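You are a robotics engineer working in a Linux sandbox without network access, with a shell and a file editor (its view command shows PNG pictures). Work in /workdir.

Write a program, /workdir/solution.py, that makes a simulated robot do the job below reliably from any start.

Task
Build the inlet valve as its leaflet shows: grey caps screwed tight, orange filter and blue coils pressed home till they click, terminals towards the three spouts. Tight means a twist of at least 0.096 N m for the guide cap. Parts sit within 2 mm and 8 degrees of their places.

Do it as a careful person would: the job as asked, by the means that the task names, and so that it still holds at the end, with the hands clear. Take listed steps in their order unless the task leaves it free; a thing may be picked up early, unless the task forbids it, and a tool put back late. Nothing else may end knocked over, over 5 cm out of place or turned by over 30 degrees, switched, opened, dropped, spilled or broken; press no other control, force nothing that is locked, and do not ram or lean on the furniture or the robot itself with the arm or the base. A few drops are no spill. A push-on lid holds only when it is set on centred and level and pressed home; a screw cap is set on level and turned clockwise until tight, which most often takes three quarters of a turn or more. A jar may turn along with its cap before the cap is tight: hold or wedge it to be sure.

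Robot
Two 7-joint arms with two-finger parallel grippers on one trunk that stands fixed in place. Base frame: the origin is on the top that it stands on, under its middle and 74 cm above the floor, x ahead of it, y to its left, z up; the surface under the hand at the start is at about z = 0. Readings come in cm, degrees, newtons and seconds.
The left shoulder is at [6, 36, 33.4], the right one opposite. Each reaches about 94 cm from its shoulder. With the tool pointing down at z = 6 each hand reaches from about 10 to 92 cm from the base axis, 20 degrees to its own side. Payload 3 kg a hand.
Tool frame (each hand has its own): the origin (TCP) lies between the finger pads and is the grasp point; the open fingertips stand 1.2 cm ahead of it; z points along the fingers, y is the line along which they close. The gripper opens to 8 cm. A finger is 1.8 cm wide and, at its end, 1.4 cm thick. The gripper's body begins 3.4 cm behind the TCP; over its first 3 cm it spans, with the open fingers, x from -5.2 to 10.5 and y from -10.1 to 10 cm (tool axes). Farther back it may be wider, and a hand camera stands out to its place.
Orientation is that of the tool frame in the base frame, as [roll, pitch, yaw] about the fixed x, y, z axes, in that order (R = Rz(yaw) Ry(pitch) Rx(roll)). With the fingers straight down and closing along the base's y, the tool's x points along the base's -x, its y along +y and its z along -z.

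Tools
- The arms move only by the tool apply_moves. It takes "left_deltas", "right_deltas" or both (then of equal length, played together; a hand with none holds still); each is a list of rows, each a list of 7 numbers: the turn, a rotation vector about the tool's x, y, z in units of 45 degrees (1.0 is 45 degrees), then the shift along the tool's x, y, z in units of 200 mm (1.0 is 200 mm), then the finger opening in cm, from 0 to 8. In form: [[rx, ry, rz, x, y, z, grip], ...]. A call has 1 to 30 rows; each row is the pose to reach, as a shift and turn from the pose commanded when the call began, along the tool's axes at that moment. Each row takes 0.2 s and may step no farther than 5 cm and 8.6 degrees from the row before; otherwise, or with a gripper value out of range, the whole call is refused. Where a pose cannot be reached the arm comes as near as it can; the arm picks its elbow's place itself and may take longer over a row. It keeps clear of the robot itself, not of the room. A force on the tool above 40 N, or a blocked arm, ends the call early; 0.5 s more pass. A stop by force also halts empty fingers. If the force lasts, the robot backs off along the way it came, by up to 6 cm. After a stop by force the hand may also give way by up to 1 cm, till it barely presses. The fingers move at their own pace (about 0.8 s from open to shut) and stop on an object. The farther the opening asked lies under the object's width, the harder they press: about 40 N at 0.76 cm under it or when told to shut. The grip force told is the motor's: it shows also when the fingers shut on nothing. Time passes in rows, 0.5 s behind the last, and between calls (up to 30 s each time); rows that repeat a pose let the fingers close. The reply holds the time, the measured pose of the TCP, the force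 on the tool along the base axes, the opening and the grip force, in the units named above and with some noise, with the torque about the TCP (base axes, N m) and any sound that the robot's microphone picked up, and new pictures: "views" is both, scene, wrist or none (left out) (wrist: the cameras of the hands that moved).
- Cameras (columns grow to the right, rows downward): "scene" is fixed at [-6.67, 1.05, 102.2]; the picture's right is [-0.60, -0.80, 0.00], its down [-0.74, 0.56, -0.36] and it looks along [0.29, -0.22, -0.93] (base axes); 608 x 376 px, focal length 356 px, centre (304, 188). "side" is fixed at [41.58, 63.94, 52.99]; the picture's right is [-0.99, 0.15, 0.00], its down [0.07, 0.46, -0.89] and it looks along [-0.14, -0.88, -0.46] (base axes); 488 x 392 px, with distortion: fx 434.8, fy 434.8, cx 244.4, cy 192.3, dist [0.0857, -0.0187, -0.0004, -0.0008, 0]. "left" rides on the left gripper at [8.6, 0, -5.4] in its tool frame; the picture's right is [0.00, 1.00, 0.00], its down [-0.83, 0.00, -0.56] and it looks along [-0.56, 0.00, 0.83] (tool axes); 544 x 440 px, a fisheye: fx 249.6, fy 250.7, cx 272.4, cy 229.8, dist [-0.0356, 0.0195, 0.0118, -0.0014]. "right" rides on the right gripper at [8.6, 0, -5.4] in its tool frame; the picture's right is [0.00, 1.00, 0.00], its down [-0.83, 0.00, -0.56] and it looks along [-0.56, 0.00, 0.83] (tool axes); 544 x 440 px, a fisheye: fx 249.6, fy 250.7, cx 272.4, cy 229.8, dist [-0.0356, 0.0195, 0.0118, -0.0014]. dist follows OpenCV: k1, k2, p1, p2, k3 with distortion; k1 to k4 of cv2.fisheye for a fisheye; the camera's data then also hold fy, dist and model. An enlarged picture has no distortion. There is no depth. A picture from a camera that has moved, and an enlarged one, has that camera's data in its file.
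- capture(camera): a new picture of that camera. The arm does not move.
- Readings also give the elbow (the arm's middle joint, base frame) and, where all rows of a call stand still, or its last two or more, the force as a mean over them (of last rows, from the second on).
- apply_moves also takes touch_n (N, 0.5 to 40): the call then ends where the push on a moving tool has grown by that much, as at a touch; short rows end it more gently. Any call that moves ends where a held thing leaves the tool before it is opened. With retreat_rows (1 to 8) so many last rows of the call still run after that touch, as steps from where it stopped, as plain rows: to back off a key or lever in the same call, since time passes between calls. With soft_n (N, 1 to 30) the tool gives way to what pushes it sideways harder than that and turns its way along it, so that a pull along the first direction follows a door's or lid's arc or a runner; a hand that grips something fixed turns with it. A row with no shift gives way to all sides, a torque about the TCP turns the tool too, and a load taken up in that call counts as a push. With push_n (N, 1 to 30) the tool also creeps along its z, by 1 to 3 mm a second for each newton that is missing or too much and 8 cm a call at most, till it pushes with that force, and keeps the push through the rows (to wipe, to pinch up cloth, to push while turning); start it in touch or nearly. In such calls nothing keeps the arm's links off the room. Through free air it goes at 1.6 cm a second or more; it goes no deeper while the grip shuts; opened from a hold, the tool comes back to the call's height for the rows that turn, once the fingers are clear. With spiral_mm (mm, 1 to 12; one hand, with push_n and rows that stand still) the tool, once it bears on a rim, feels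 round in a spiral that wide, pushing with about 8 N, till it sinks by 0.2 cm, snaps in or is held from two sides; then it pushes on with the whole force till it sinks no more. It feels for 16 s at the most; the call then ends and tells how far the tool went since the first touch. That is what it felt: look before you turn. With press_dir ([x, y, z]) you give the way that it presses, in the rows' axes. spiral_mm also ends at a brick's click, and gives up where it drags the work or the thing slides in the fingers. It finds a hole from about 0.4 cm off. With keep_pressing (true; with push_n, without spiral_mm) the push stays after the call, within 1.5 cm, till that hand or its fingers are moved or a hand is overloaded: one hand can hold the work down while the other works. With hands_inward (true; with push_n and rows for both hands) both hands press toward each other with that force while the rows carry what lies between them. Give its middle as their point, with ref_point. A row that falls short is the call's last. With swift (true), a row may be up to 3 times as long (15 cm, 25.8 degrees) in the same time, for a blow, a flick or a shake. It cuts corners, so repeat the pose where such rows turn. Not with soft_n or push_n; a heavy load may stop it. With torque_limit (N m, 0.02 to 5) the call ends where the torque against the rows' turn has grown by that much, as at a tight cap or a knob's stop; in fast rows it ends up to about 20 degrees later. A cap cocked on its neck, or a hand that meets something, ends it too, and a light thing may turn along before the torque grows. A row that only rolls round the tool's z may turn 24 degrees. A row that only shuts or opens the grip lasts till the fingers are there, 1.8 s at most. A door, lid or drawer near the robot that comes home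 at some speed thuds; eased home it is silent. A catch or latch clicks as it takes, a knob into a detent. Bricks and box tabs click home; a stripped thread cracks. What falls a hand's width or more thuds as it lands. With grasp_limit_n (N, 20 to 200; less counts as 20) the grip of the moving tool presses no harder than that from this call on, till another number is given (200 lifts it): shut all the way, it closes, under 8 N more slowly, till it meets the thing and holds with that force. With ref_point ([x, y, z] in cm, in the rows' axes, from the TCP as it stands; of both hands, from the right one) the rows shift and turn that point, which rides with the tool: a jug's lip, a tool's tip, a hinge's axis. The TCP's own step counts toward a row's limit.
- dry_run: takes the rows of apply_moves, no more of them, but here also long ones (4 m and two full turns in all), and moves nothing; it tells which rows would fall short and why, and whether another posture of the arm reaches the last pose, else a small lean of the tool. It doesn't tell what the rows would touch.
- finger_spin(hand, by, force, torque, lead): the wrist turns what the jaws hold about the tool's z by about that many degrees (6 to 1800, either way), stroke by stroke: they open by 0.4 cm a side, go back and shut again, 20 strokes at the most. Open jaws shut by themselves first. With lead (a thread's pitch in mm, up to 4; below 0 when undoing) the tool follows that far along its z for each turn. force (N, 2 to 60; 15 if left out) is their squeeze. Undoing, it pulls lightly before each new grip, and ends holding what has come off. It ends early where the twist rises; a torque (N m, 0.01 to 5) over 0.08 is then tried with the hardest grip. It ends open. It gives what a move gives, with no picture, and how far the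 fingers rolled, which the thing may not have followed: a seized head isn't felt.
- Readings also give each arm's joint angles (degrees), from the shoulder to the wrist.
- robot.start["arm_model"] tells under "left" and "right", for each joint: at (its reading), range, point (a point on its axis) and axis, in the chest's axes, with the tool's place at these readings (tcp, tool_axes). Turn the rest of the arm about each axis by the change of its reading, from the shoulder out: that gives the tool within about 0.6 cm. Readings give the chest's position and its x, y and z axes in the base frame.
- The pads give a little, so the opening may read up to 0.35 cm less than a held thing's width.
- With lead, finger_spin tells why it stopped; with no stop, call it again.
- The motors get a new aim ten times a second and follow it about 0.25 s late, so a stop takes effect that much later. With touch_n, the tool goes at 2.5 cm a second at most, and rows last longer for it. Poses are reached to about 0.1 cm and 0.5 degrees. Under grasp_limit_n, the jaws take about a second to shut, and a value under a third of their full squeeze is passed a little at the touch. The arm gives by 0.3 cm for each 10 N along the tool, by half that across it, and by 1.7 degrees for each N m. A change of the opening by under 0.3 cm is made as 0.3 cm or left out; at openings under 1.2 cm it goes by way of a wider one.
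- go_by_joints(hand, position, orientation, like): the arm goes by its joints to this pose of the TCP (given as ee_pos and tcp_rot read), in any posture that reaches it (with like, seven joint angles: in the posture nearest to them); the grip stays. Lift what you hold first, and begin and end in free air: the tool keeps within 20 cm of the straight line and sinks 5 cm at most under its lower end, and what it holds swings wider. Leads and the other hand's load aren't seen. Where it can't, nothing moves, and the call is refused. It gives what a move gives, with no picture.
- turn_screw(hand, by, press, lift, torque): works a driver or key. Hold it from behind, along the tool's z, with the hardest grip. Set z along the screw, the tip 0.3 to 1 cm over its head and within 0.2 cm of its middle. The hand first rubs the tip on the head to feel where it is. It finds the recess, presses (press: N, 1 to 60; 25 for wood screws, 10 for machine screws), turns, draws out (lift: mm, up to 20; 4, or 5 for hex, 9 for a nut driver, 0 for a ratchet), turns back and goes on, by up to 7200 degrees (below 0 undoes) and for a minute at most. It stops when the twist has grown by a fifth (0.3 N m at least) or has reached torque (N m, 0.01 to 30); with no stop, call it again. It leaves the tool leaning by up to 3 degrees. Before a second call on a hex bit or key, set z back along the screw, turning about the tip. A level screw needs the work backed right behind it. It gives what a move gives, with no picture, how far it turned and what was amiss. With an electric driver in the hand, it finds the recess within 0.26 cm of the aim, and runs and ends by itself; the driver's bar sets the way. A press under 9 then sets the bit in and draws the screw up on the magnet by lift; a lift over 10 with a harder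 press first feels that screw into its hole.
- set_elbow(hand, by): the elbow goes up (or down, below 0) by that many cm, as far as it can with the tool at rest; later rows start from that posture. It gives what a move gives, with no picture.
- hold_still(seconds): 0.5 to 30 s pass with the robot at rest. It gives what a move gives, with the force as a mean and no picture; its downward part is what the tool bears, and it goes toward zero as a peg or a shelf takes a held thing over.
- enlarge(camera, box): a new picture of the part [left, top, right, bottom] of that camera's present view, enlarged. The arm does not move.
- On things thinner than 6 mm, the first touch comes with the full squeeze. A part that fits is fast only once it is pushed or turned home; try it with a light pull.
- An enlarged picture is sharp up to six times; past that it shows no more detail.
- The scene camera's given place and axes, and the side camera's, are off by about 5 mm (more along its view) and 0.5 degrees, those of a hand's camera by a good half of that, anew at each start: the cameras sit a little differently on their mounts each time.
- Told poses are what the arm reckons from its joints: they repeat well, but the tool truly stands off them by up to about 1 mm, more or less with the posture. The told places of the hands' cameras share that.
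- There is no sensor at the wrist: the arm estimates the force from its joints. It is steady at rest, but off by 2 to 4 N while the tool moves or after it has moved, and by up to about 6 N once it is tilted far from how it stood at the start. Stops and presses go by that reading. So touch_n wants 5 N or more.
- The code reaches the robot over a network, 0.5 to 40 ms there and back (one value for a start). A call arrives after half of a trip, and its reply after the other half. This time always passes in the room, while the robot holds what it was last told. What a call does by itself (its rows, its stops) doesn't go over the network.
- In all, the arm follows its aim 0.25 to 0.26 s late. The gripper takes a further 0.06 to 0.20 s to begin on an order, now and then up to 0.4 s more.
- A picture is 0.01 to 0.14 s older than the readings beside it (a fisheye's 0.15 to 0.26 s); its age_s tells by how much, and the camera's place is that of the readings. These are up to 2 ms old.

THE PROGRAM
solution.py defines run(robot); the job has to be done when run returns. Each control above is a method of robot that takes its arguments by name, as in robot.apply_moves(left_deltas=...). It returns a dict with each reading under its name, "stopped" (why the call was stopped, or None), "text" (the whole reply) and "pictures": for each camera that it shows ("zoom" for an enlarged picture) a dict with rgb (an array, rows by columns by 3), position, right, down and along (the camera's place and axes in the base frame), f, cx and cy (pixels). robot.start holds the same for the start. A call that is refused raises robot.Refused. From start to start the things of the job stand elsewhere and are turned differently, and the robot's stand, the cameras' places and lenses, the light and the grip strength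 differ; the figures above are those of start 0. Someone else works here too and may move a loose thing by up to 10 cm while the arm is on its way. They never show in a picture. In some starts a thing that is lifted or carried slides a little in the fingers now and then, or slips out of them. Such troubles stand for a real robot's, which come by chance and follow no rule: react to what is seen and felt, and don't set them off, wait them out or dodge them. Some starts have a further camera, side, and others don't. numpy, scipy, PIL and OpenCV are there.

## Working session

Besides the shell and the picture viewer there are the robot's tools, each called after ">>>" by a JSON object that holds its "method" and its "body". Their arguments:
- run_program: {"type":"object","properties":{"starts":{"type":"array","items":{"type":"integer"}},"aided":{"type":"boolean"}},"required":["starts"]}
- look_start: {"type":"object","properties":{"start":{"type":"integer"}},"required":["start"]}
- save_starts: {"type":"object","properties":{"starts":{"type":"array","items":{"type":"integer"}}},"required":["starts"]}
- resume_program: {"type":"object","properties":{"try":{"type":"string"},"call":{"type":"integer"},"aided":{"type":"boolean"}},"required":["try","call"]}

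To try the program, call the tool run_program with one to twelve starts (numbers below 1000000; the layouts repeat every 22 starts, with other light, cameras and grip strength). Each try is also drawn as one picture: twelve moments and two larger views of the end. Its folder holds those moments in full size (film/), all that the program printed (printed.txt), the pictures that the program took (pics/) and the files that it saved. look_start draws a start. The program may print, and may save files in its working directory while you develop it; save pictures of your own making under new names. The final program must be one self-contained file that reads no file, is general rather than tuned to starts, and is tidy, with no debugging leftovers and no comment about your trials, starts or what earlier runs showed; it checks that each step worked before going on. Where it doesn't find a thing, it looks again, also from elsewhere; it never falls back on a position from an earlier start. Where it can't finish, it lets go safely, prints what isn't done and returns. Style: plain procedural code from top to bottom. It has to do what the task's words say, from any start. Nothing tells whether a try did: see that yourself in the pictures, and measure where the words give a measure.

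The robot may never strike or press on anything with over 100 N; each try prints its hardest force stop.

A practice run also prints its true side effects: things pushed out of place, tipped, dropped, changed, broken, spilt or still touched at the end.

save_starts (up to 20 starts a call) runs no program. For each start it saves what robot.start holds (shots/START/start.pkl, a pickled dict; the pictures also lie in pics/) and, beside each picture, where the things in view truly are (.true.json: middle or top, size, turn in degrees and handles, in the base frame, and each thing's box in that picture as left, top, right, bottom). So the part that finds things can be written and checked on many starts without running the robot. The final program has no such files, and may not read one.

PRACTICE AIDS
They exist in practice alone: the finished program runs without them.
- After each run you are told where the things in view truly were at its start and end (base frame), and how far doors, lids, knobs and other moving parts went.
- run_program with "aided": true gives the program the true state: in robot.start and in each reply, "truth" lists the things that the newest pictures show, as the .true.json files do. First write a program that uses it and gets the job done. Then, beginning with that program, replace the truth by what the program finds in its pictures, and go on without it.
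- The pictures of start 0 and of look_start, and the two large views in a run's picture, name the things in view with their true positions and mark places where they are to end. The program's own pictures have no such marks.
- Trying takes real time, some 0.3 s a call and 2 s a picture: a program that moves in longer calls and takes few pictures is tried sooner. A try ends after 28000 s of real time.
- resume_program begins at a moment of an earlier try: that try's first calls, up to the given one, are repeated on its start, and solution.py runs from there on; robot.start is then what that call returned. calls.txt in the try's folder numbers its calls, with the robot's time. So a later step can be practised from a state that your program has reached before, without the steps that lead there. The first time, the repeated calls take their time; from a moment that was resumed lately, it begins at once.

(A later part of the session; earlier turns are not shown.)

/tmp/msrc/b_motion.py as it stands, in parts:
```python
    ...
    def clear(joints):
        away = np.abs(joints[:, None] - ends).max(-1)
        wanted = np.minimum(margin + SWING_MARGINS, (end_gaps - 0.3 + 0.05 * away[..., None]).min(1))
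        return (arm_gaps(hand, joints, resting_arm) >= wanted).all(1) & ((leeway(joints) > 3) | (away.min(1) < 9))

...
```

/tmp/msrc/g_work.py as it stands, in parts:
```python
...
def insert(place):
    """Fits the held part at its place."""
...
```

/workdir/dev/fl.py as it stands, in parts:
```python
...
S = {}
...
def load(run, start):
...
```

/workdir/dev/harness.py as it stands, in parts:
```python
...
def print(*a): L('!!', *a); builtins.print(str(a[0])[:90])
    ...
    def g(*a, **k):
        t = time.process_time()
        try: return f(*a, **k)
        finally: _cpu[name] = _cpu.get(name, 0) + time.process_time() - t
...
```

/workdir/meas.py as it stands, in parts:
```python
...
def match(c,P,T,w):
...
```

```bash
cd /workdir; grep -E "^(TAKE|PUT|INSERT|BUILDER|!!|END)" runs/044_start65/log.txt | cut -c1-170
```

```text
BUILDER ['left', 'right'] {'left': (array([0.04, 0.02, 0.47]), array([ 0.21, -0.01, -0.01])), 'right': (array([-0.2 , -0.31,  0.11]), array([-0.13, -0.26, -0.08]))} -54.0
TAKE coil left at [ 20.18 -34.37   1.4 ] hold 0 0 ((0, 0), (0, 0), False) lean 30 fits False cost 5.4 open 4.2 way 3 h14 #74 real 532
PUT coil at [37.  0.  0.] lean 25 tilt 5 cost 5.8 goal z 2.50 #97
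TAKE diaphragm left at [39.53 12.94  0.65] hold 0 0 ((0, 0), (0, 0), False) lean 25 fits False cost 6.0 open 2.8 way 2 h14 #108 real 964
PUT diaphragm at [27. -2.  0.] lean 20 tilt 5 cost 6.9 goal z 2.06 #121
TAKE cap left at [ 20.79 -41.64   1.31] hold 2 0 ((0, 0), (0, -20), False) lean -0 fits False cost 25.8 open 4.6 way 3 h14 #131 real 1271
PUT cap at [45.  8.  0.] lean -0 tilt 90 cost 21.9 goal z 4.26 #147
TAKE filter left at [ 39.63 -27.19   1.4 ] hold 1 0 ((0, 0), (0, 0), False) lean -0 fits True cost 4.0 open 3.1 way 2 h14 #160 real 1359
INSERT ('filter', 5.6, 0.0) #175
TAKE diaphragm left at [27.03 -2.05  0.65] hold 0 0 ((0, 0), (0, 0), False) lean -0 fits True cost 1.8 open 2.8 way 2 h14 #191 real 1421
INSERT ('diaphragm', 0.0, 0.0) #204
TAKE diaphragm left at [20.87 -3.37  0.65] hold 0 0 ((0, 0), (0, 0), False) lean -0 fits True cost 1.7 open 2.8 way 2 h14 #218 real 1486
INSERT ('diaphragm', 0.0, 5.2) #232
TAKE diaphragm left at [ 12.42 -16.13   0.65] hold 0 0 ((0, 0), (0, 0), False) lean -0 fits True cost 5.1 open 2.8 way 3 h14 #246 real 1555
INSERT ('diaphragm', 0.0, -5.2) #261
TAKE plunger left at [28.58  3.98  1.9 ] hold 0 0 ((0, 0), (0, 0), False) lean -0 fits True cost 2.2 open 1.7 way 2 h14 #276 real 1625
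INSERT ('plunger', 0.0, 0.0) #290
TAKE plunger left at [24.38  3.98  1.9 ] hold 0 0 ((0, 0), (0, 0), False) lean -0 fits True cost 2.5 open 1.7 way 2 h14 #306 real 1686
INSERT ('plunger', 0.0, 5.2) #320
TAKE plunger left at [20.18  3.97  1.9 ] hold 0 0 ((0, 0), (0, 0), False) lean -0 fits True cost 5.0 open 1.7 way 2 h14 #335 real 1742
PUT plunger at [ 39. -32.   0.] lean -0 tilt 0 cost 5.2 goal z 2.56 #349
TAKE plunger left at [ 39.01 -31.99   1.6 ] hold 0 0 ((0, 0), (0, 0), False) lean -0 fits True cost 0.7 open 2.3 way 2 h14 #360 real 1798
INSERT ('plunger', 0.0, -5.2) #373
TAKE cap left at [38.93 -9.12  1.31] hold 2 0 ((0, 0), (0, 0), False) lean -0 fits False cost 15.5 open 3.7 way 2 h14 #388 real 1846
PUT cap at [27. -2.  0.] lean 0 tilt 90 cost 18.9 goal z 4.18 #402
TAKE cap left at [27.48 -1.68  1.31] hold 0 0 ((0, 0), (0, 0), False) lean 20 fits False cost 6.2 open 2.8 way 2 h14 #412 real 1919
PUT cap at [15. -4.  0.] lean -50 tilt 40 cost 11.2 goal z 4.04 #426
TAKE cap left at [16.66 -3.04  2.33] hold 0 0 ((0, 0), (0, 0), False) lean -0 fits True cost 1.5 open 2.8 way 2 h14 #438 real 1989
INSERT ('cap', 0.0, 0.0) #452
TAKE cap left at [ 39.38 -18.52   1.31] hold 2 0 ((0, 0), (0, 0), False) lean -0 fits False cost 15.3 open 3.7 way 2 h14 #484 real 2148
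PUT cap at [ 37. -36.   0.] lean 5 tilt 90 cost 21.0 goal z 4.26 #498
TAKE cap right at [ 36.76 -36.49   1.31] hold 0 0 ((0, 0), (0, 0), False) lean 20 fits False cost 11.9 open 2.8 way 2 h14 #509 real 2204
TAKE cap left at [45.23  8.45  1.31] hold 0 15 ((0, 0), (0, 0), False) lean -0 fits False cost 16.8 open 2.8 way 2 h14 #518 real 2234
PUT cap at [45.  8.  0.] lean -5 tilt 105 cost 18.0 goal z 1.49 #539
TAKE cap left at [44.95  7.99  1.31] hold 0 0 ((0, 0), (0, 0), False) lean -0 fits False cost 7.5 open 2.8 way 2 h14 #549 real 2300
PUT cap at [45.  8.  0.] lean -5 tilt 105 cost 17.2 goal z 1.67 #563
TAKE cap left at [44.92  8.03  1.31] hold 0 0 ((0, 0), (0, 0), False) lean -0 fits False cost 7.6 open 2.8 way 2 h14 #573 real 2351
PUT cap at [45.  8.  0.] lean -5 tilt 105 cost 17.2 goal z 1.63 #586
TAKE cap left at [44.94  8.09  1.31] hold 0 0 ((0, 0), (0, 0), False) lean -0 fits False cost 7.6 open 2.8 way 2 h14 #596 real 2407
PUT cap at [45.  8.  0.] lean -5 tilt 105 cost 17.2 goal z 1.64 #609
TAKE cap left at [44.9   8.06  1.31] hold 0 0 ((0, 0), (0, 0), False) lean -0 fits False cost 7.6 open 2.8 way 2 h14 #619 real 2463
PUT cap at [45.  8.  0.] lean -5 tilt 105 cost 17.2 goal z 1.68 #632
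TAKE cap left at [44.93  8.05  1.31] hold 0 0 ((0, 0), (0, 0), False) lean -0 fits False cost 7.7 open 2.8 way 2 h14 #642 real 2515
PUT cap at [45.  8.  0.] lean -5 tilt 105 cost 17.2 goal z 1.62 #656
TAKE cap left at [44.87  8.07  1.31] hold 0 0 ((0, 0), (0, 0), False) lean -0 fits False cost 7.6 open 2.8 way 2 h14 #666 real 2576
PUT cap at [45.  8.  0.] lean -5 tilt 105 cost 17.2 goal z 1.64 #679
TAKE cap left at [44.96  8.03  1.31] hold 0 0 ((0, 0), (0, 0), False) lean -0 fits False cost 7.5 open 2.8 way 2 h14 #689 real 2632
PUT cap at [45.  8.  0.] lean -5 tilt 105 cost 17.2 goal z 1.63 #703
TAKE cap left at [44.91  8.    1.31] hold 0 0 ((0, 0), (0, 0), False) lean -0 fits False cost 7.6 open 2.8 way 2 h14 #713 real 2685
PUT cap at [45.  8.  0.] lean -5 tilt 105 cost 17.2 goal z 1.64 #727
TAKE cap left at [44.94  8.02  1.31] hold 0 0 ((0, 0), (0, 0), False) lean -0 fits False cost 7.6 open 2.8 way 2 h14 #737 real 2735
PUT cap at [45.  8.  0.] lean -5 tilt 105 cost 17.2 goal z 1.68 #751
TAKE cap left at [44.91  8.06  1.31] hold 0 0 ((0, 0), (0, 0), False) lean -0 fits False cost 7.7 open 2.8 way 2 h14 #761 real 2786
PUT cap at [45.  8.  0.] lean -5 tilt 105 cost 17.2 goal z 1.69 #774
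TAKE cap left at [44.9   8.05  1.31] hold 0 0 ((0, 0), (0, 0), False) lean -0 fits False cost 7.7 open 2.8 way 2 h14 #784 real 2831
PUT cap at [45.  8.  0.] lean -5 tilt 105 cost 17.2 goal z 1.59 #797
TAKE cap left at [44.89  8.04  1.31] hold 0 0 ((0, 0), (0, 0), False) lean -0 fits False cost 7.6 open 2.8 way 2 h14 #807 real 2884
PUT cap at [45.  8.  0.] lean -5 tilt 105 cost 17.2 goal z 1.70 #821
TAKE cap left at [44.91  8.07  1.31] hold 0 0 ((0, 0), (0, 0), False) lean -0 fits False cost 7.6 open 2.8 way 2 h14 #831 real 2932
PUT cap at [45.  8.  0.] lean -5 tilt 105 cost 17.2 goal z 1.60 #845
TAKE cap left at [44.89  8.06  1.31] hold 0 0 ((0, 0), (0, 0), False) lean -0 fits False cost 7.6 open 2.8 way 2 h14 #855 real 2981
PUT cap at [45.  8.  0.] lean -5 tilt 105 cost 17.2 goal z 1.60 #869
TAKE cap left at [44.91  8.03  1.31] hold 0 0 ((0, 0), (0, 0), False) lean -0 fits False cost 7.6 open 2.8 way 2 h14 #879 real 3031
PUT cap at [45.  8.  0.] lean -5 tilt 105 cost 17.2 goal z 1.61 #892
TAKE cap left at [44.9   8.03  1.31] hold 0 0 ((0, 0), (0, 0), False) lean -0 fits False cost 7.6 open 2.8 way 2 h14 #902 real 3080
PUT cap at [45.  8.  0.] lean -5 tilt 105 cost 17.3 goal z 1.68 #916
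TAKE cap left at [44.93  8.12  1.31] hold 0 0 ((0, 0), (0, 0), False) lean -0 fits False cost 7.6 open 2.8 way 2 h14 #926 real 3128
PUT cap at [45.  8.  0.] lean -5 tilt 105 cost 17.2 goal z 1.65 #940
TAKE cap left at [44.95  8.05  1.31] hold 0 0 ((0, 0), (0, 0), False) lean -0 fits False cost 7.6 open 2.8 way 2 h14 #950 real 3173
PUT cap at [45.  8.  0.] lean -5 tilt 105 cost 17.2 goal z 1.67 #964
TAKE cap left at [44.93  8.08  1.31] hold 0 0 ((0, 0), (0, 0), False) lean -0 fits False cost 7.7 open 2.8 way 2 h14 #974 real 3220
PUT cap at [45.  8.  0.] lean -5 tilt 105 cost 17.3 goal z 1.61 #987
TAKE cap left at [44.93  8.06  1.31] hold 0 0 ((0, 0), (0, 0), False) lean -0 fits False cost 7.6 open 2.8 way 2 h14 #997 real 3264
PUT cap at [45.  8.  0.] lean -5 tilt 105 cost 17.2 goal z 1.67 #1010
TAKE cap left at [44.92  7.98  1.31] hold 0 0 ((0, 0), (0, 0), False) lean -0 fits False cost 7.6 open 2.8 way 2 h14 #1020 real 3304
PUT cap at [45.  8.  0.] lean -5 tilt 105 cost 17.3 goal z 1.56 #1034
TAKE cap left at [44.9   8.06  1.31] hold 0 0 ((0, 0), (0, 0), False) lean -0 fits False cost 7.6 open 2.8 way 2 h14 #1044 real 3350
PUT cap at [45.  8.  0.] lean -5 tilt 105 cost 17.2 goal z 1.69 #1057
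TAKE cap left at [45.01  8.01  1.31] hold 0 0 ((0, 0), (0, 0), False) lean -0 fits False cost 7.6 open 2.8 way 2 h14 #1067 real 3403
PUT cap at [45.  8.  0.] lean -5 tilt 105 cost 17.2 goal z 1.64 #1081
TAKE cap left at [44.93  8.01  1.31] hold 0 0 ((0, 0), (0, 0), False) lean -0 fits False cost 7.7 open 2.8 way 2 h14 #1091 real 3456
PUT cap at [45.  8.  0.] lean -5 tilt 106 cost 17.2 goal z 1.65 #1104
TAKE cap left at [44.95  8.01  1.31] hold 0 0 ((0, 0), (0, 0), False) lean -0 fits False cost 7.7 open 2.8 way 2 h14 #1114 real 3503
PUT cap at [45.  8.  0.] lean -5 tilt 105 cost 17.2 goal z 1.64 #1128
TAKE cap left at [44.91  8.09  1.31] hold 0 0 ((0, 0), (0, 0), False) lean -0 fits False cost 7.7 open 2.8 way 2 h14 #1138 real 3554
PUT cap at [45.  8.  0.] lean -5 tilt 105 cost 17.3 goal z 1.59 #1152
TAKE cap left at [44.91  8.03  1.31] hold 0 0 ((0, 0), (0, 0), False) lean -0 fits False cost 7.5 open 2.8 way 2 h14 #1162 real 3607
PUT cap at [45.  8.  0.] lean -5 tilt 106 cost 17.3 goal z 1.65 #1176
TAKE cap left at [44.96  8.06  1.31] hold 0 0 ((0, 0), (0, 0), False) lean -0 fits False cost 7.6 open 2.8 way 2 h14 #1186 real 3657
PUT cap at [45.  8.  0.] lean -5 tilt 105 cost 17.2 goal z 1.68 #1200
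TAKE cap left at [44.86  8.    1.31] hold 0 0 ((0, 0), (0, 0), False) lean -0 fits False cost 7.6 open 2.8 way 2 h14 #1210 real 3704
PUT cap at [45.  8.  0.] lean -5 tilt 105 cost 17.2 goal z 1.67 #1223
TAKE cap left at [44.91  8.04  1.31] hold 0 0 ((0, 0), (0, 0), False) lean -0 fits False cost 7.6 open 2.8 way 2 h14 #1233 real 3749
PUT cap at [45.  8.  0.] lean -5 tilt 105 cost 17.2 goal z 1.68 #1246
TAKE cap left at [44.98  8.09  1.31] hold 0 0 ((0, 0), (0, 0), False) lean -0 fits False cost 7.6 open 2.8 way 2 h14 #1256 real 3801
PUT cap at [45.  8.  0.] lean -5 tilt 106 cost 17.2 goal z 1.63 #1270
TAKE cap left at [44.99  8.09  1.31] hold 0 0 ((0, 0), (0, 0), False) lean -0 fits False cost 7.6 open 2.8 way 2 h14 #1280 real 3851
PUT cap at [45.  8.  0.] lean -5 tilt 105 cost 17.2 goal z 1.62 #1293
TAKE cap left at [44.91  8.04  1.31] hold 0 0 ((0, 0), (0, 0), False) lean -0 fits False cost 7.6 open 2.8 way 2 h14 #1303 real 3899
PUT cap at [45.  8.  0.] lean -5 tilt 105 cost 17.2 goal z 1.64 #1317
TAKE cap left at [44.96  7.98  1.31] hold 0 0 ((0, 0), (0, 0), False) lean -0 fits False cost 7.7 open 2.8 way 2 h14 #1327 real 3954
PUT cap at [41.  8.  0.] lean -65 tilt 45 cost 14.6 goal z 3.85 #1340
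TAKE cap left at [39.1   6.88  2.33] hold 0 0 ((0, 0), (0, 0), False) lean -0 fits True cost 1.4 open 2.8 way 2 h14 #1351 real 4008
INSERT ('cap', 0.0, 5.2) #1364
TAKE cap right at [ 37.6  -35.64   1.31] hold 0 0 ((0, 0), (0, 0), False) lean -30 fits False cost 20.7 open 2.8 way 2 h12 #1396 real 4146
PUT cap at [27. -2.  0.] lean 35 tilt 45 cost 12.4 goal z 4.11 #1415
TAKE cap left at [28.15 -0.05  2.33] hold 0 0 ((0, 0), (0, 0), False) lean -0 fits True cost 1.5 open 2.8 way 2 h14 #1426 real 4224
INSERT ('cap', 0.0, -5.2) #1442
TAKE coil left at [36.94 -0.06  1.4 ] hold 0 0 ((0, 0), (0, 0), False) lean -0 fits True cost 1.1 open 4.8 way 2 h14 #1474 real 4369
INSERT ('coil', 0.0, 0.0) #1488
TAKE coil left at [ 29.06 -40.79   1.4 ] hold 0 0 ((0, 0), (0, 0), False) lean 30 fits False cost 4.6 open 4.8 way 2 h14 #1504 real 4424
PUT coil at [37.  0.  0.] lean 25 tilt 5 cost 5.1 goal z 2.58 #1519
TAKE coil left at [36.9  -0.02  1.4 ] hold 0 0 ((0, 0), (0, 0), False) lean -0 fits True cost 0.4 open 4.8 way 2 h14 #1534 real 4480
INSERT ('coil', 0.0, 5.2) #1548
TAKE coil left at [ 25.95 -33.52   1.4 ] hold 0 -30 ((0, 0), (0, 0), False) lean -0 fits False cost 7.4 open 6.2 way 3 h14 #1564 real 4535
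PUT coil at [37.  0.  0.] lean 0 tilt 0 cost 4.0 goal z 2.48 #1581
TAKE coil left at [37.02 -0.03  1.4 ] hold 0 0 ((0, 0), (0, 0), False) lean -0 fits True cost 1.4 open 4.8 way 2 h14 #1591 real 4588
INSERT ('coil', 0.0, -5.2) #1605
!! The valve is built.
END 2798s real 4650 cpu 610 rss 229 {'command': 9, 'draw_map': 4, 'route': 4, 'search': 57, 'fit': 117, 'take_stock': 59, 'plan_fetch': 291, 'plan_fitting': 6, 'plan_dire
```

```bash
cd /workdir; n=$(grep -n "^!! the left hand was stopped in row 11" runs/044_start64/log.txt | head -1 | cut -d: -f1); sed -n "$((n-26)),$((n+2))p" runs/044_start64/log.txt | cut -c1-200; cat > /tmp/t65.py <<'EOF'
import sys; sys.path.insert(0,'/workdir/dev')
from fl import *
states,lens=pickle.load(open('/workdir/runs/044_start65/states.pkl','rb'))
for call in (563,586,609,1340):
    st=pickle.loads(states[call]); g=st['held']
    print(call, g['inside'][:3,3], S['spin_of'](g['inside']))
    for lean in (-65,-60):
        frame=S['resting']('cap',S['pose'](axes=(S['pointing_down'](0,lean)@g['inside'])[:3,:3]),(0,0)); goal=frame@S['inv'](g['inside'])
        print('   ',lean,round(S['angle_between'](frame[:3,2],S['Z']),1),round(S['lowest_point'](goal,g['width']),3))
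EOF
python /tmp/t65.py
```

```text
  #410 675s ap l n1  [ 31.1  -23.31   6.97] q[ 39  43  30 104 -30  41 -34] F[-0.6, 0.0, 0.3] op 1.9 0.1
  #411 678s ap l n12  [ 30.9  -23.3    6.99] q[ 55  39  13 105 -13  38  46] F[-0.9, 0.2, 1.2] op 1.9 0.1
  #412 692s fi l  {'by': 90, 'force': 60, 'torque': 0.15, 'lead': 2} [ 31.   -23.46   6.94] q[ 40  43  29 104 -30  42 -32] F[1.1, 1.1, 0.9] op 1.89 0.0 fingers rolled: 63.0 strokes: 3 stopped: the twi
  #413 692s ap l n1  [ 30.99 -23.46   6.93] q[ 40  43  29 104 -30  42 -32] F[1.1, 1.1, 0.9] op 1.89 0.0
  #414 695s ap l n11  [ 30.96 -23.35   6.95] q[ 55  39  13 105 -13  38  46] F[-1.9, 0.8, 1.0] op 1.89 0.2
  #415 697s ap l n2 {'touch_n': 15} [ 30.95 -23.35   8.99] q[ 54  36  14 105 -12  40  45] F[0.7, 0.6, 1.5] op 1.89 0.0
  #416 698s ap l n2  [ 30.92 -23.3   13.92] q[ 54  31  15 106 -10  45  44] F[-1.0, 0.6, 2.4] op 1.89 0.1
STEP #416
TAKE cap left at [ 42.53 -25.3    1.31] hold 0 0 ((0, 0), (0, 0), False) lean -0 fits False cost 11.1 open 2.8 way 2 h14 #416 real 1792
  #417 700s ap l n1  [ 30.93 -23.33  13.94] q[ 54  31  15 106 -10  45  44] F[-0.9, 0.5, 2.8] op 2.79 0.1
  #418 702s go l dq 1  [ 43.42 -25.53  14.01] q[60 43 -1 84  1 54 48] F[0.4, -0.1, 1.9] op 2.79 0.1
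 search look_at cap 0.88 [ 42.53 -25.3    1.31] off 0.00 tilt 110
 fit[105] look_at cap share 0.65 at [ 42.54 -25.27   1.29] tilt 112.1 moved [ 0.    0.03 -0.02] [ 0.29  1.62 -0.12] 
  #421 704s ap l n1  [ 43.36 -25.4   14.01] q[60 42 -1 85  1 53 48] F[-0.2, -0.6, 2.0] op 2.79 0.0
  #422 708s ap l n10 {'touch_n': 8} [ 43.4  -25.43   4.46] q[59 52 -1 83  1 45 48] F[0.1, 1.2, 1.7] op 2.79 0.0
  #423 710s ap l n3 {'touch_n': 8} [ 43.38 -25.39   2.04] q[59 55 -1 81  1 44 48] F[-2.3, 0.1, 2.4] op 2.79 0.2
  #424 711s ap l n4 {'touch_n': 8} [ 43.35 -25.39   1.45] q[59 56 -1 81  1 44 48] F[-1.6, 1.2, 2.6] op 2.79 0.1
  #425 712s ap l n1 {'grasp_limit_n': 200} [ 43.35 -25.4    1.46] q[59 56 -1 81  1 44 48] F[-1.6, 1.3, 2.9] op 1.06 39.7
  #426 714s ap l n2 {'touch_n': 15} [ 43.36 -25.39   3.46] q[59 53 -1 82  1 45 48] F[-1.4, -0.1, 1.1] op 1.06 40.1
  #427 715s ap l n4  [ 43.35 -25.35  13.98] q[59 42 -1 84  1 54 48] F[-1.7, -1.0, 1.9] op 1.07 39.8
 fit[106] look_at_held cap share 0.13 at [ 42.9  -25.3   14.22] tilt 109.7 moved [-0.38 -0.01 -0.41] [-0.05 -0.95 -0.12] 
STEP #429
PUT cap at [49.  2.  0.] lean -0 tilt 110 cost 15.4 goal z 1.46 #429
  #430 724s go l dq 0  [ 43.36 -25.41  21.05] q[59 37  0 82  0 61 49] F[-1.1, 0.5, 1.3] op 1.07 40.1
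  #431 726s go l dq 2  [49.67  1.57 13.96] q[ 51  18 -12 126   7  36   4] F[-1.8, 0.0, 2.0] op 1.07 40.5
  #432 730s ap l n11 {'touch_n': 8} [49.76  1.6   4.42] q[ 48  31  -8 124  10  26   1] F[-2.0, 0.0, 1.4] op 1.07 39.7 stopped in row 11 (left hand): TOUCH
!! the left hand was stopped in row 11 (left hand): the force on the tool changed by as much as was asked; the commanded pose now lies on the row's line, as far along as the tool got
  #434 735s ap l n8 {'touch_n': 15} [49.7   1.61 12.03] q[ 49  21 -10 126   7  34   3] F[-0.1, -1.8, 0.8] op 1.07 39.8
STEP #434
563 [-3.04 -0.   -0.62] [-102.43    0.33 -147.65]
    -65 45.5 0.663
    -60 50.5 1.153
586 [-3.    0.   -0.66] [102.57   0.07 147.85]
    -65 45.5 0.608
    -60 50.5 1.096
609 [-3.05 -0.   -0.65] [-102.54    0.11 -147.81]
    -65 45.5 0.654
    -60 50.5 1.141
1340 [-3.1  -0.   -0.54] [102.59   0.02 147.88]
    -65 45.5 0.747
    -60 50.5 1.24
```

```bash
cd /workdir; for s in 55 58 68 62; do echo "=== $s"; grep -B4 "^!!" runs/044_start$s/log.txt | grep -v "valve is built" | cut -c1-215 | sed 's/; the commanded.*//' ; done | head -120
```

```text
=== 55
  #89 160s ap l n3 {'touch_n': 8} [ 18.71 -33.65   3.08] q[62 62 10 72 44 66 52] F[0.8, 0.9, 0.0] op 5.19 0.0
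  #90 162s ap l n4 {'touch_n': 8} [ 18.73 -33.64   2.56] q[62 63 10 72 44 66 52] F[0.4, 1.8, 0.2] op 5.19 0.2
  #91 163s ap l n1 {'grasp_limit_n': 200} [ 18.74 -33.66   2.61] q[62 62 10 72 44 66 52] F[1.0, 1.6, -0.2] op 3.22 41.4
  #92 165s ap l n2 {'touch_n': 15} [ 18.68 -33.65   4.56] q[62 60 10 74 44 66 53] F[0.0, 1.2, 0.0] op 0.0 7.5 stopped in row 2 (left hand): the held thing left the tool
!! the left hand was stopped in row 2 (left hand): the held thing left the tool
--
  #110 REFUSED go_by_joints was refused: it found no way there; nothing moved [  63.  -19.  -55.  166.  148.  -29. -142.]
  #111 192s go r dq 0  [ 30.2  -38.17  14.45] q[  58  -19  -50  164  138  -23 -137] F[2.0, -0.3, 0.2] op 8.0 0.0
  #112 REFUSED go_by_joints was refused: it found no way there; nothing moved [  63.  -19.  -55.  166.  148.  -29. -142.]
  #113 193s ap r n2  [ 26.05 -37.86  14.06] q[  64  -20  -56  166  143  -28 -138] F[2.1, -0.3, 0.7] op 8.0 0.0 right hand out of reach, approached as far as the arm can: row 2 (row 2: the arm would meet the robot's 
!! the right hand does not get to where it should
--
  #132 256s ap l n3 {'touch_n': 8} [ 23.72 -38.83   2.25] q[ 39  82  58  65 -49  54 -62] F[0.2, 0.4, 0.0] op 2.84 0.0
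  #133 257s ap l n3 {'touch_n': 8} [ 23.68 -38.88   1.89] q[ 40  83  58  64 -48  55 -63] F[-0.1, 0.2, -0.5] op 2.84 0.1
  #134 259s ap l n1 {'grasp_limit_n': 20} [ 23.68 -38.88   1.87] q[ 40  83  58  64 -48  55 -63] F[-0.1, 0.1, -0.4] op 0.0 32.3
  #135 260s ap l n1  [ 23.68 -38.88   1.86] q[ 40  83  58  64 -48  55 -63] F[-0.1, 0.4, -0.4] op 2.81 0.1
!! the fingers did not close on the diaphragm
--
  #149 311s go r dq 4  [ 62.51 -30.67  77.06] q[-25 -24  25 108  68  22  37] F[1.1, 1.8, -2.1] op 2.81 0.0
  #150 313s go r dq 3  [ 60.31 -45.42  32.54] q[-38  -6  36 133 115  -1  27] F[1.8, 1.4, 0.5] op 2.81 0.0
  #151 315s go r dq 1  [ 23.53 -39.     8.98] q[-51  13  51 159 156 -25  23] F[0.6, -0.1, 0.5] op 2.81 0.0
 search look_at diaphragm 0.33 [ 23.82 -37.74   0.83] off 1.35 tilt 121
!! a diaphragm is not where it was thought to be
--
  #237 554s ap l n3 {'touch_n': 8} [ 19.18 -32.94   2.74] q[63 50 13 96 81 32 48] F[1.5, 0.8, -0.8] op 8.0 0.2
  #238 556s ap l n4 {'touch_n': 8} [ 18.93 -33.22   2.4 ] q[63 51 13 96 80 32 48] F[0.5, 1.8, -0.6] op 8.0 0.1
  #239 557s ap l n1 {'grasp_limit_n': 200} [ 18.92 -33.23   2.41] q[63 51 13 96 80 32 48] F[0.7, 1.6, 0.0] op 2.99 41.8
  #240 558s ap l n2 {'touch_n': 15} [ 19.84 -32.08   3.65] q[62 48 13 99 80 33 48] F[-0.4, 1.5, -1.5] op 0.0 32.4 stopped in row 2 (left hand): the held thing left the tool
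!! the left hand was stopped in row 2 (left hand): the held thing left the tool
--
  #553 1060s ap l n1  [42.94 -2.22 14.  ] q[-70 -31 120 130  28  38  71] F[0.0, -1.2, 1.7] op 3.45 0.0
  #554 1061s ap l n1  [42.92 -2.21 13.99] q[-70 -31 119 130  28  37  71] F[0.7, -1.2, 2.0] op 3.45 0.1
  #555 1065s ap l n10 {'touch_n': 8} [43.03 -2.13  4.56] q[-83 -41 135 128  39  29  65] F[-0.4, 0.2, 0.8] op 3.45 0.1
  #556 1066s ap l n3 {'touch_n': 8} [43.03 -2.1   3.98] q[-83 -42 136 127  39  28  65] F[-1.0, 0.1, 1.6] op 3.48 0.4 stopped in row 2 (left hand): TOUCH
!! the left hand was stopped in row 2 (left hand): the force on the tool changed by as much as was asked
--
  #775 1526s ap l n1  [43.05 -6.62 13.99] q[ 28  25  29 119 -53  56 -47] F[-0.1, -1.0, 1.6] op 4.09 0.0
  #776 1527s ap l n1  [43.01 -6.8  14.  ] q[ 28  26  29 118 -53  58 -47] F[0.4, 0.0, 1.1] op 4.09 0.1
  #777 1531s ap l n10 {'touch_n': 8} [42.92 -6.71  4.67] q[ 32  37  24 115 -61  53 -39] F[-0.1, 0.2, 2.0] op 4.09 0.1
  #778 1532s ap l n3 {'touch_n': 8} [42.83 -6.73  3.54] q[ 32  38  24 115 -62  52 -38] F[-0.3, 0.2, 2.6] op 4.09 0.4 stopped in row 3 (left hand): TOUCH
!! the left hand was stopped in row 3 (left hand): the force on the tool changed by as much as was asked
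--
  #786 1547s ap l n1  [43.08 -6.59 13.99] q[-75 -32 127 123   9  38  90] F[-0.7, -0.5, 1.5] op 4.09 0.2
  #787 1548s ap l n1  [43.15 -6.54 13.97] q[-75 -32 128 124   9  38  89] F[-0.8, -0.2, 1.2] op 4.09 0.3
  #788 1552s ap l n10 {'touch_n': 8} [43.22 -6.57  4.66] q[-84 -43 138 121  16  29  88] F[0.0, 0.8, 0.9] op 4.09 0.1
  #789 1553s ap l n3 {'touch_n': 8} [43.2  -6.62  4.16] q[-84 -44 138 121  16  29  88] F[-0.7, -0.5, 2.6] op 4.09 0.4 stopped in row 2 (left hand): TOUCH
!! the left hand was stopped in row 2 (left hand): the force on the tool changed by as much as was asked
--
  #1023 1960s ap l n2  [ 30.98 -28.57  14.03] q[ 23  60  62  89 -55  66 -83] F[-0.6, -0.4, -1.0] op 3.8 0.0
 fit[177] share_from coil share 0.93 at [ 30.33 -28.63   6.18] tilt 0.3 moved [ 0.05 -0.    0.08] [ 0.24 -0.11 -0.17] 
  #1026 1963s go l dq 1  [ 29.4  -16.6   40.97] q[ 26   3  42 104  -5  74 -39] F[0.1, -0.4, -0.1] op 3.8 0.1
  #1027 1965s go l dq 0  [48.9  36.06 65.76] q[  0 -25   0 100   0  90   0] F[-1.0, -0.3, 0.3] op 3.8 0.0
=== 58
  #658 1175s ap l n29 {'touch_n': 6} [ 30.96 -23.48   7.33] q[ 63  38   4 105  -3  38  69] F[-0.6, -1.3, 2.3] op 3.14 31.4 stopped in row 28 (left hand): TOUCH
  #659 1178s ap l n8 {'push_n': 30} [ 30.97 -23.5    7.29] q[ 63  38   4 105  -4  38  69] F[-4.8, 13.4, 29.8] op 3.14 31.6
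  #660 1180s ap l n8 {'push_n': 30} [ 30.97 -23.5    7.28] q[ 63  38   4 105  -4  38  69] F[-4.9, 13.5, 30.0] op 3.14 31.8
 LEFT coil [-0.    0.01  0.1 ] False
!! the coil does not go in
  #662 1184s ap l n5 {'touch_n': 15} [ 30.94 -23.52  10.72] q[ 63  34   5 105  -3  41  69] F[-0.1, 0.0, 0.3] op 3.14 31.6
!! the left hand does not get to where it should
--
  #825 1426s go l dq 0  [ 48.98 -16.1   27.89] q[ 32  26  23  94 -19  62  62] F[-1.3, -2.1, 2.3] op 3.84 0.1
  #826 1427s go l dq 2  [54.86 -7.59 35.11] q[ 25  17  21  95 -16  67  53] F[-1.3, -1.2, 0.6] op 3.84 0.0
  #827 1429s go l dq 3  [58.36  1.57 42.22] q[ 19   9  18  96 -13  71  42] F[0.1, -2.0, 0.8] op 3.84 0.0
  #828 1432s go l dq 0  [48.99 35.97 65.72] q[  0 -25   0 100   0  90   0] F[0.8, -1.3, 1.7] op 3.84 0.0
=== 68
  #83 160s ap r n3 {'touch_n': 8} [ 14.13 -49.74   4.67] q[ 16  22 -25 168 137  -8  87] F[0.6, -0.1, 1.3] op 4.71 0.0
  #84 161s ap r n4 {'touch_n': 8} [ 14.18 -49.59   4.21] q[ 16  24 -25 168 138  -6  88] F[0.3, -1.1, 1.6] op 4.71 0.0
  #85 162s ap r n1 {'grasp_limit_n': 200} [ 14.03 -49.69   4.38] q[ 17  24 -25 168 138  -7  87] F[-1.2, -5.5, 8.3] op 0.82 38.6
  #86 163s ap r n2 {'touch_n': 15} [ 14.02 -49.77   4.87] q[ 16  23 -25 168 138  -8  87] F[1.7, -3.1, 9.8] op 0.48 38.6 stopped in row 1 (right hand): the force on the tool passed its limit at 40 N (the readings are
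!! the right hand was stopped in row 1 (right hand): the force on the tool passed its limit at 40 N (the readings are from after the stop)
--
 fit[66] look_at diaphragm share 0.93 at [42.5  -6.92  0.65] tilt 0.0 moved [0.04 0.02 0.  ] [-0.   -0.01 -0.07] 
  #170 311s ap l n1  [42.48 -6.9  14.01] q[ 40  19   9 125  -5  36  83] F[0.3, -1.4, -1.3] op 2.77 0.1
  #171 315s ap l n10 {'touch_n': 8} [42.51 -6.9   4.83] q[ 42  31   7 123  -8  26  85] F[-0.2, -0.5, -1.2] op 2.77 0.1
  #172 317s ap l n3 {'touch_n': 8} [42.43 -6.93  2.68] q[ 43  34   6 122  -9  24  86] F[-0.9, 0.5, 0.6] op 2.77 0.0 stopped in row 3 (left hand): TOUCH
!! the left hand was stopped in row 3 (left hand): the force on the tool changed by as much as was asked
--
  #181 334s ap l n3 {'touch_n': 8} [42.48 -6.95  2.38] q[ 12  42  35 119 -45  32  50] F[-1.3, -0.3, -1.0] op 2.77 0.0
  #182 335s ap l n4 {'touch_n': 8} [42.47 -7.    1.95] q[ 13  42  34 119 -46  32  51] F[-0.2, -0.7, -0.7] op 2.77 0.2
  #183 336s ap l n1 {'grasp_limit_n': 20} [42.47 -7.    1.95] q[ 13  42  34 119 -46  32  51] F[-0.3, -0.8, -0.7] op 0.0 30.1
  #184 338s ap l n1  [42.47 -7.    1.96] q[ 13  42  34 119 -46  32  51] F[-0.2, -0.8, -0.7] op 2.79 0.0
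!! the fingers did not close on the diaphragm
--
TAKE diaphragm left at [42.48 -6.96  0.65] hold 0 0 ((0, 0), (0, 0), False) lean -0 fits True cost 1.3 open 2.8 way 2 h14 #186 real 1134
  #187 345s ap l n1  [42.49 -7.03 12.01] q[  4  31  46 123 -35  40  44] F[-0.5, 0.4, -1.2] op 2.79 0.0
  #188 346s go l dq 1  [42.51 -7.   13.98] q[ 18  22  31 124 -19  38  63] F[-1.7, -2.0, -1.3] op 2.79 0.1
 search look_at diaphragm 0.29 [40.9  -6.27  0.65] off 1.72 tilt 0
!! a diaphragm is not where it was thought to be
--
  #426 763s ap l n1  [ 30.96 -23.38  13.98] q[ 58  31  11 106  -8  44  58] F[0.8, -0.2, -3.3] op 2.79 0.2
  #427 767s go l dq 1  [41.75  1.19 13.97] q[ 28  11  16 138  -5  32 -72] F[0.7, -0.9, -2.4] op 2.79 0.1
 fit[104] look_at cap share 0.19 at [41.75  0.11  1.31] tilt 110.5 moved [ 0.42 -0.33  0.  ] [-0.    0.    3.74] 
 search look_at cap 0.46 [41.06 -1.3   1.31] off 1.76 tilt 110
!! a cap is not where it was thought to be
--
 fit[141] share_from coil share 0.92 at [ 30.28 -28.65   6.18] tilt 0.2 moved [-0.01  0.    0.09] [ 0.2  -0.05 -0.06] 
  #753 1383s go l dq 1  [ 30.99 -28.57  21.02] q[ 22  54  65  88 -52  71 -84] F[-0.6, -1.0, -2.3] op 3.83 0.0
  #754 1386s go l dq 0  [56.65  1.28 38.25] q[ 11  15  33  94 -26  81 -42] F[-0.6, -0.3, -1.6] op 3.83 0.1
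  #755 1388s go l dq 0  [48.96 35.9  65.7 ] q[  0 -25   0 100   0  90   0] F[-0.8, -1.6, -0.6] op 3.83 0.1
=== 62
  #95 172s ap r n1  [51.52  0.58 13.99] q[-92 -29 134 126 -19  28  94] F[-2.5, 0.7, 1.0] op 3.45 0.0
  #96 173s go r dq 4  [51.4   0.61 13.95] q[-85 -33 128 127  -9  25  85] F[-0.2, 0.1, 3.1] op 3.45 0.0
 search look_at filter 0.79 [51.8   0.46  1.  ] off 0.00 tilt 127
 fit[66] look_at filter share 0.37 at [51.82  0.44  1.05] tilt 124.0 moved [ 0.03 -0.02  0.05] [-1.88 -2.47 -4.43] 
!! a filter is not where it was thought to be
--
  #512 870s ap l n1  [42.84 -6.59 14.  ] q[101  30 -48 123   3  39  96] F[0.0, -1.6, 0.5] op 3.38 0.1
  #513 870s ap l n1  [42.91 -6.42 13.99] q[101  30 -48 123   3  39  96] F[0.4, -2.0, 0.4] op 3.38 0.1
  #514 875s ap l n10 {'touch_n': 8} [43.09 -6.42  4.68] q[ 92  41 -38 121   9  30  95] F[1.0, -1.8, 0.3] op 3.38 0.1
  #515 876s ap l n3 {'touch_n': 8} [43.02 -6.38  3.79] q[ 92  42 -38 121  10  29  95] F[0.9, -2.4, 0.1] op 3.38 0.1 stopped in row 2 (left hand): TOUCH
!! the left hand was stopped in row 2 (left hand): the force on the tool changed by as much as was asked
--
  #884 1546s go l dq 0  [ 48.94 -16.34  27.88] q[ 34  26  22  93 -19  63  62] F[-0.7, -1.2, 0.0] op 3.84 0.1
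  #885 1547s go l dq 1  [54.88 -7.81 35.14] q[ 26  18  20  94 -16  67  52] F[0.8, -2.6, 1.0] op 3.84 0.0
  #886 1548s go l dq 2  [58.32  1.52 42.35] q[ 20   9  18  96 -13  72  42] F[0.2, -1.5, -0.3] op 3.84 0.1
  #887 1550s go l dq 0  [48.97 35.98 65.74] q[  0 -25   0 100   0  90   0] F[0.0, -0.8, -0.5] op 3.84 0.0
```

```bash
cd /workdir; n=$(grep -n "^!! the coil does not go in" runs/044_start58/log.txt | head -1 | cut -d: -f1); sed -n "$((n-28)),$((n+32))p" runs/044_start58/log.txt | cut -c1-260 | sed 's/; the commanded.*//'; grep -n -B3 "^STEP #563" runs/044_start65/log.txt | cut -c1-200
```

```text
  #636 1141s ap l n2  [ 31.01 -28.75  14.05] q[60 38 10 92 -8 50 58] F[0.0, -1.9, 2.5] op 1.88 0.0
STEP #636
TAKE coil left at [42.99 -5.99  1.4 ] hold 0 0 ((0, 0), (0, 0), False) lean -0 fits True cost 0.9 open 4.8 way 2 h14 #636 real 2292
  #637 1144s ap l n1  [ 31.02 -28.74  14.02] q[60 38 10 92 -8 50 58] F[-0.1, -1.8, 2.2] op 4.9 0.0
  #638 1145s go l dq 0  [43.57 -5.62 13.99] q[ 34  19  14 125  -7  36  83] F[-0.9, 0.1, 1.8] op 4.9 0.0
 search look_at coil 0.93 [43.26 -6.05  1.4 ] off 0.28 tilt 0
 fit[128] look_at coil share 0.90 at [43.18 -6.01  1.4 ] tilt 0.0 moved [-0.08  0.04  0.  ] [ 0.03 -0.01  1.96] 
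  #641 1148s ap l n1  [43.78 -5.61 13.98] q[ 34  19  14 125  -7  37  85] F[-1.8, 0.5, 1.7] op 4.9 0.2
  #642 1152s ap l n9 {'touch_n': 8} [43.84 -5.62  5.53] q[ 37  30  10 123 -12  27  88] F[-0.9, -0.3, 2.9] op 4.9 0.0
  #643 1154s ap l n3 {'touch_n': 8} [43.74 -5.71  3.01] q[ 38  34   9 122 -12  25  88] F[-0.5, -1.2, 2.5] op 4.9 0.0
  #644 1155s ap l n4 {'touch_n': 8} [43.78 -5.62  2.5 ] q[ 38  34   9 122 -12  24  88] F[-0.4, -1.9, 2.6] op 4.9 0.1
  #645 1156s ap l n1 {'grasp_limit_n': 200} [43.77 -5.61  2.49] q[ 38  34   9 122 -12  24  88] F[-0.3, -1.8, 2.5] op 3.14 31.7
  #646 1157s ap l n2 {'touch_n': 15} [43.8  -5.59  4.47] q[ 37  32  10 123 -11  26  88] F[0.1, -1.8, 1.6] op 3.14 32.2
  #647 1159s ap l n4  [43.66 -5.6  14.04] q[ 35  19  13 125  -7  37  84] F[-0.8, -1.0, -0.6] op 3.14 32.0
 fit[129] look_at_held coil share 0.88 at [43.13 -6.02 12.94] tilt 0.2 moved [-0.03 -0.04 -0.02] [-0.05 -0.33  0.05] 
STEP #649
INSERT ('coil', 0.0, 0.0) #649
  #650 1162s go l dq 0  [ 38.04 -23.52  13.93] q[59 35  3 97 -2 48 63] F[-0.1, -0.3, 1.9] op 3.14 31.9
 fit[130] seen_shift cap share 0.82 at [ 30.95 -23.51   5.22] tilt 0.2 moved [ 0.03  0.02 -0.01] [ 0.   -0.01 -0.  ] 
  #653 1165s ap l n3  [ 30.86 -23.5   14.03] q[ 63  30   4 106  -3  44  69] F[-0.7, -2.5, 1.6] op 3.14 31.9
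  #654 1166s ap l n3 {'touch_n': 8} [ 31.02 -23.55  11.18] q[ 64  34   4 105  -4  42  69] F[-0.9, -0.8, 1.9] op 3.14 31.6
 fit[131] look_at_held coil share 0.87 at [ 30.37 -23.61  10.13] tilt 0.4 moved [-0.04 -0.08 -0.05] [-0.05 -0.01 -0.05] 
 goal [ 30.97 -23.51   7.18]
  #657 1169s ap l n1 {'touch_n': 8} [ 30.98 -23.5   10.64] q[ 64  34   4 105  -3  41  70] F[0.2, -1.2, 0.1] op 3.14 32.0
  #658 1175s ap l n29 {'touch_n': 6} [ 30.96 -23.48   7.33] q[ 63  38   4 105  -3  38  69] F[-0.6, -1.3, 2.3] op 3.14 31.4 stopped in row 28 (left hand): TOUCH
  #659 1178s ap l n8 {'push_n': 30} [ 30.97 -23.5    7.29] q[ 63  38   4 105  -4  38  69] F[-4.8, 13.4, 29.8] op 3.14 31.6
  #660 1180s ap l n8 {'push_n': 30} [ 30.97 -23.5    7.28] q[ 63  38   4 105  -4  38  69] F[-4.9, 13.5, 30.0] op 3.14 31.8
 LEFT coil [-0.    0.01  0.1 ] False
!! the coil does not go in
  #662 1184s ap l n5 {'touch_n': 15} [ 30.94 -23.52  10.72] q[ 63  34   5 105  -3  41  69] F[-0.1, 0.0, 0.3] op 3.14 31.6
!! the left hand does not get to where it should
  #664 1186s ap l n2 {'touch_n': 15} [ 30.92 -23.5   12.03] q[ 63  32   5 106  -3  42  69] F[-0.7, -0.7, 2.2] op 3.14 31.9
STEP #664
INSERT ('coil', 0.0, 0.0) #664
  #665 1187s go l dq 0  [ 30.95 -23.58  19.12] q[ 62  26   5 104  -2  50  69] F[0.7, -2.3, 2.2] op 3.14 31.9
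  #666 1188s go l dq 1  [ 38.08 -23.53  13.99] q[ 34  40  33  96 -26  51  77] F[-0.7, -1.7, 1.2] op 3.14 32.2
 fit[132] seen_shift cap share 0.83 at [ 30.97 -23.48   5.24] tilt 0.2 moved [0.06 0.05 0.  ] [ 0.   -0.01 -0.  ] 
  #669 1191s ap l n3  [ 30.83 -23.5   14.02] q[ 36  36  34 105 -26  48  83] F[0.3, -1.4, 0.6] op 3.14 32.5
  #670 1192s ap l n3 {'touch_n': 8} [ 31.01 -23.5   11.21] q[ 38  38  32 104 -28  46  84] F[0.5, -1.9, 2.3] op 3.14 32.0
 fit[133] look_at_held coil share 0.88 at [ 30.34 -23.54  10.17] tilt 0.4 moved [-0.03 -0.04 -0.03] [-0.22  0.01  0.01] 
 goal [ 30.99 -23.48   7.2 ]
  #673 1195s ap l n1 {'touch_n': 8} [ 31.1  -23.43  10.65] q[ 38  39  32 104 -28  45  85] F[-0.1, -0.6, 2.5] op 3.14 31.9
  #674 1202s ap l n30 {'touch_n': 6} [ 30.97 -23.5    7.35] q[ 40  43  30 103 -29  42  85] F[-0.4, -0.8, 2.1] op 3.14 32.9 stopped in row 30 (left hand): TOUCH
  #675 1204s ap l n8 {'push_n': 30} [ 30.97 -23.46   7.19] q[ 40  43  29 104 -29  42  85] F[-5.3, 13.1, 30.8] op 3.14 32.1 heard: snap
 LEFT coil [-0.02  0.02 -0.01] True
  #676 1205s ap l n3  [ 30.98 -23.46   7.19] q[ 40  43  29 104 -29  42  85] F[-2.7, 6.4, 15.8] op 3.14 32.1
  #677 1207s ap l n1  [ 30.97 -23.45   7.19] q[ 40  43  29 104 -29  42  85] F[-0.3, -1.1, 1.8] op 3.84 0.0
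  #678 1208s ap l n3 {'touch_n': 15} [ 30.95 -23.41   8.62] q[ 39  41  30 104 -28  43  85] F[-0.4, -0.6, 0.2] op 3.84 0.1
  #679 1209s ap l n2  [ 31.   -23.49  13.97] q[ 38  36  33 104 -24  48  82] F[-1.0, -2.1, 0.6] op 3.84 0.1
 fit[134] share_from coil share 0.87 at [ 30.29 -23.52   6.14] tilt 0.1 moved [ 0.01 -0.05  0.02] [-0.   -0.34  0.01] 
STEP #681
TAKE coil right at [ 27.83 -48.95   1.4 ] hold 0 0 ((0, 0), (0, 0), False) lean 30 fits False cost 6.1 open 4.8 way 2 h12 #681 real 2388
  #682 1215s ap r n1  [ 48.98 -35.94  65.68] q[  0 -25   0 100   0  90   0] F[-0.5, -2.2, -0.7] op 4.87 0.0
  #683 1217s go l dq 1  [57.5   4.24 40.92] q[ 18   5  18 102 -12  69  41] F[1.0, -0.9, 1.0] op 3.84 0.0
  #684 1218s go l dq 0  [48.88 36.03 65.78] q[  0 -25   0 100   0  90   0] F[-0.4, -1.5, 1.8] op 3.84 0.0
  #685 1223s go r dq 1  [ 51.26 -36.01  66.71] q[  4 -25  -2 101  -4  83   0] F[-0.5, -1.6, -1.6] op 4.87 0.0
  #686 1224s go r dq 1  [ 53.45 -35.78  67.93] q[  9 -24  -4 101  -9  76   1] F[-0.5, -1.2, -0.7] op 4.87 0.2
  #687 1226s go r dq 1  [ 55.48 -35.11  69.47] q[ 14 -24  -8 102 -13  68   2] F[-0.1, -0.4, -1.4] op 4.87 0.0
  #688 1226s go r dq 0  [ 57.31 -33.95  71.  ] q[ 20 -24 -11 103 -19  62   3] F[0.4, -0.1, -1.8] op 4.87 0.0
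  #689 1227s go r dq 2  [ 58.87 -32.28  72.59] q[ 24 -24 -12 103 -22  54   4] F[-0.7, -0.2, -0.7] op 4.87 0.1
  #690 1228s go r dq 0  [ 59.99 -30.08  74.15] q[ 30 -24 -16 104 -28  47   5] F[-0.2, -1.4, -0.3] op 4.87 0.2
605-  #560 1006s ap l n2 {'touch_n': 15} [44.32  8.51  3.5 ] q[ 28  24   6 141  -9  16  16] F[-1.9, 0.5, -0.9] op 1.04 36.0
606-  #561 1008s ap l n4  [44.29  8.57 14.06] q[ 24   7  11 143  -2  30  11] F[-1.8, 1.0, -2.4] op 1.04 36.6
607- fit[115] look_at_held cap share 0.67 at [45.19  8.17 13.86] tilt 108.6 moved [-0.11  0.05 -0.04] [-0.01  1.95  0.02] 
608:STEP #563
```

```bash
cd /workdir; cat > /tmp/t65.py <<'EOF'
import sys,re; sys.path.insert(0,'/workdir/dev')
from fl import *
from scipy.spatial.transform import Rotation
def restore(run,call):
    states,lens=pickle.load(open(f'/workdir/runs/{run}/states.pkl','rb'))
    for k,v in pickle.loads(states[call]).items():
        S[k].clear(); S[k].extend(v) if isinstance(v,list) else S[k].update(v)
    q={'left':S['PARKED'],'right':S['PARKED']}
    for l in open(f'/workdir/runs/{run}/log.txt'):
        m=re.match(r'\s+#(\d+) \d+s \w\w (\w) .* q\[([^\]]*)\]',l)
        if m and int(m[1])<=call: q['left' if m[2]=='l' else 'right']=np.array(m[3].split(),float)
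    for h in q:
        T=S['tool_at'](h,q[h]); S['now'].update({h+'_joint angles':list(q[h]),h+'_ee_pos':T[:3,3],h+'_tcp_rot':Rotation.from_matrix(T[:3,:3]).as_euler('xyz',degrees=True)})
    S['bench']['views']=[]; S['draw_map']([])
if __name__=='__main__':
    restore('044_start65',int(sys.argv[1]))
    ch=S['cheapest']; depth=[0]
    def cheapest(acts,*checks):
        depth[0]+=1
        def wrap(c):
            def f(a):
                r=c(a)
                if depth[0]==1 and c.__name__ in('add_descent','add_prospect'): print(c.__name__,np.array(a['spot']),a['yaw'],'lean',round(np.degrees(np.arcsin(-a['goal'][2,0]))),'cost',round(a['cost'],1),'+',round(r,1))
                return r
            return f
        r=ch(acts,*map(wrap,checks)); depth[0]-=1; return r
    S['cheapest']=cheapest
    a=S['plan_put_down'](); print(a['spot'],a['cost'],a['yaw'])
EOF
python /tmp/t65.py 563 > /tmp/o563.txt; wc -l /tmp/o563.txt; grep -v "+ inf" /tmp/o563.txt | head -70; grep -c "+ inf" /tmp/o563.txt
```

```text
24 /tmp/o563.txt
add_descent [15. -4.  0.] 210 lean -65 cost 12.7 + 3.8
add_descent [45.  8.  0.] 150 lean 0 cost 14.1 + 1.0
add_descent [45.  8.  0.] 330 lean 0 cost 14.2 + 2.3
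add_descent [45.  8.  0.] 330 lean -5 cost 14.2 + 2.5
add_descent [45.  8.  0.] 150 lean -5 cost 14.2 + 0.4
add_prospect [45.  8.  0.] 150 lean -5 cost 14.6 + 2.5
(np.float64(45.0), np.float64(8.0), np.float64(0.0)) 17.14175408537505 150
17
```

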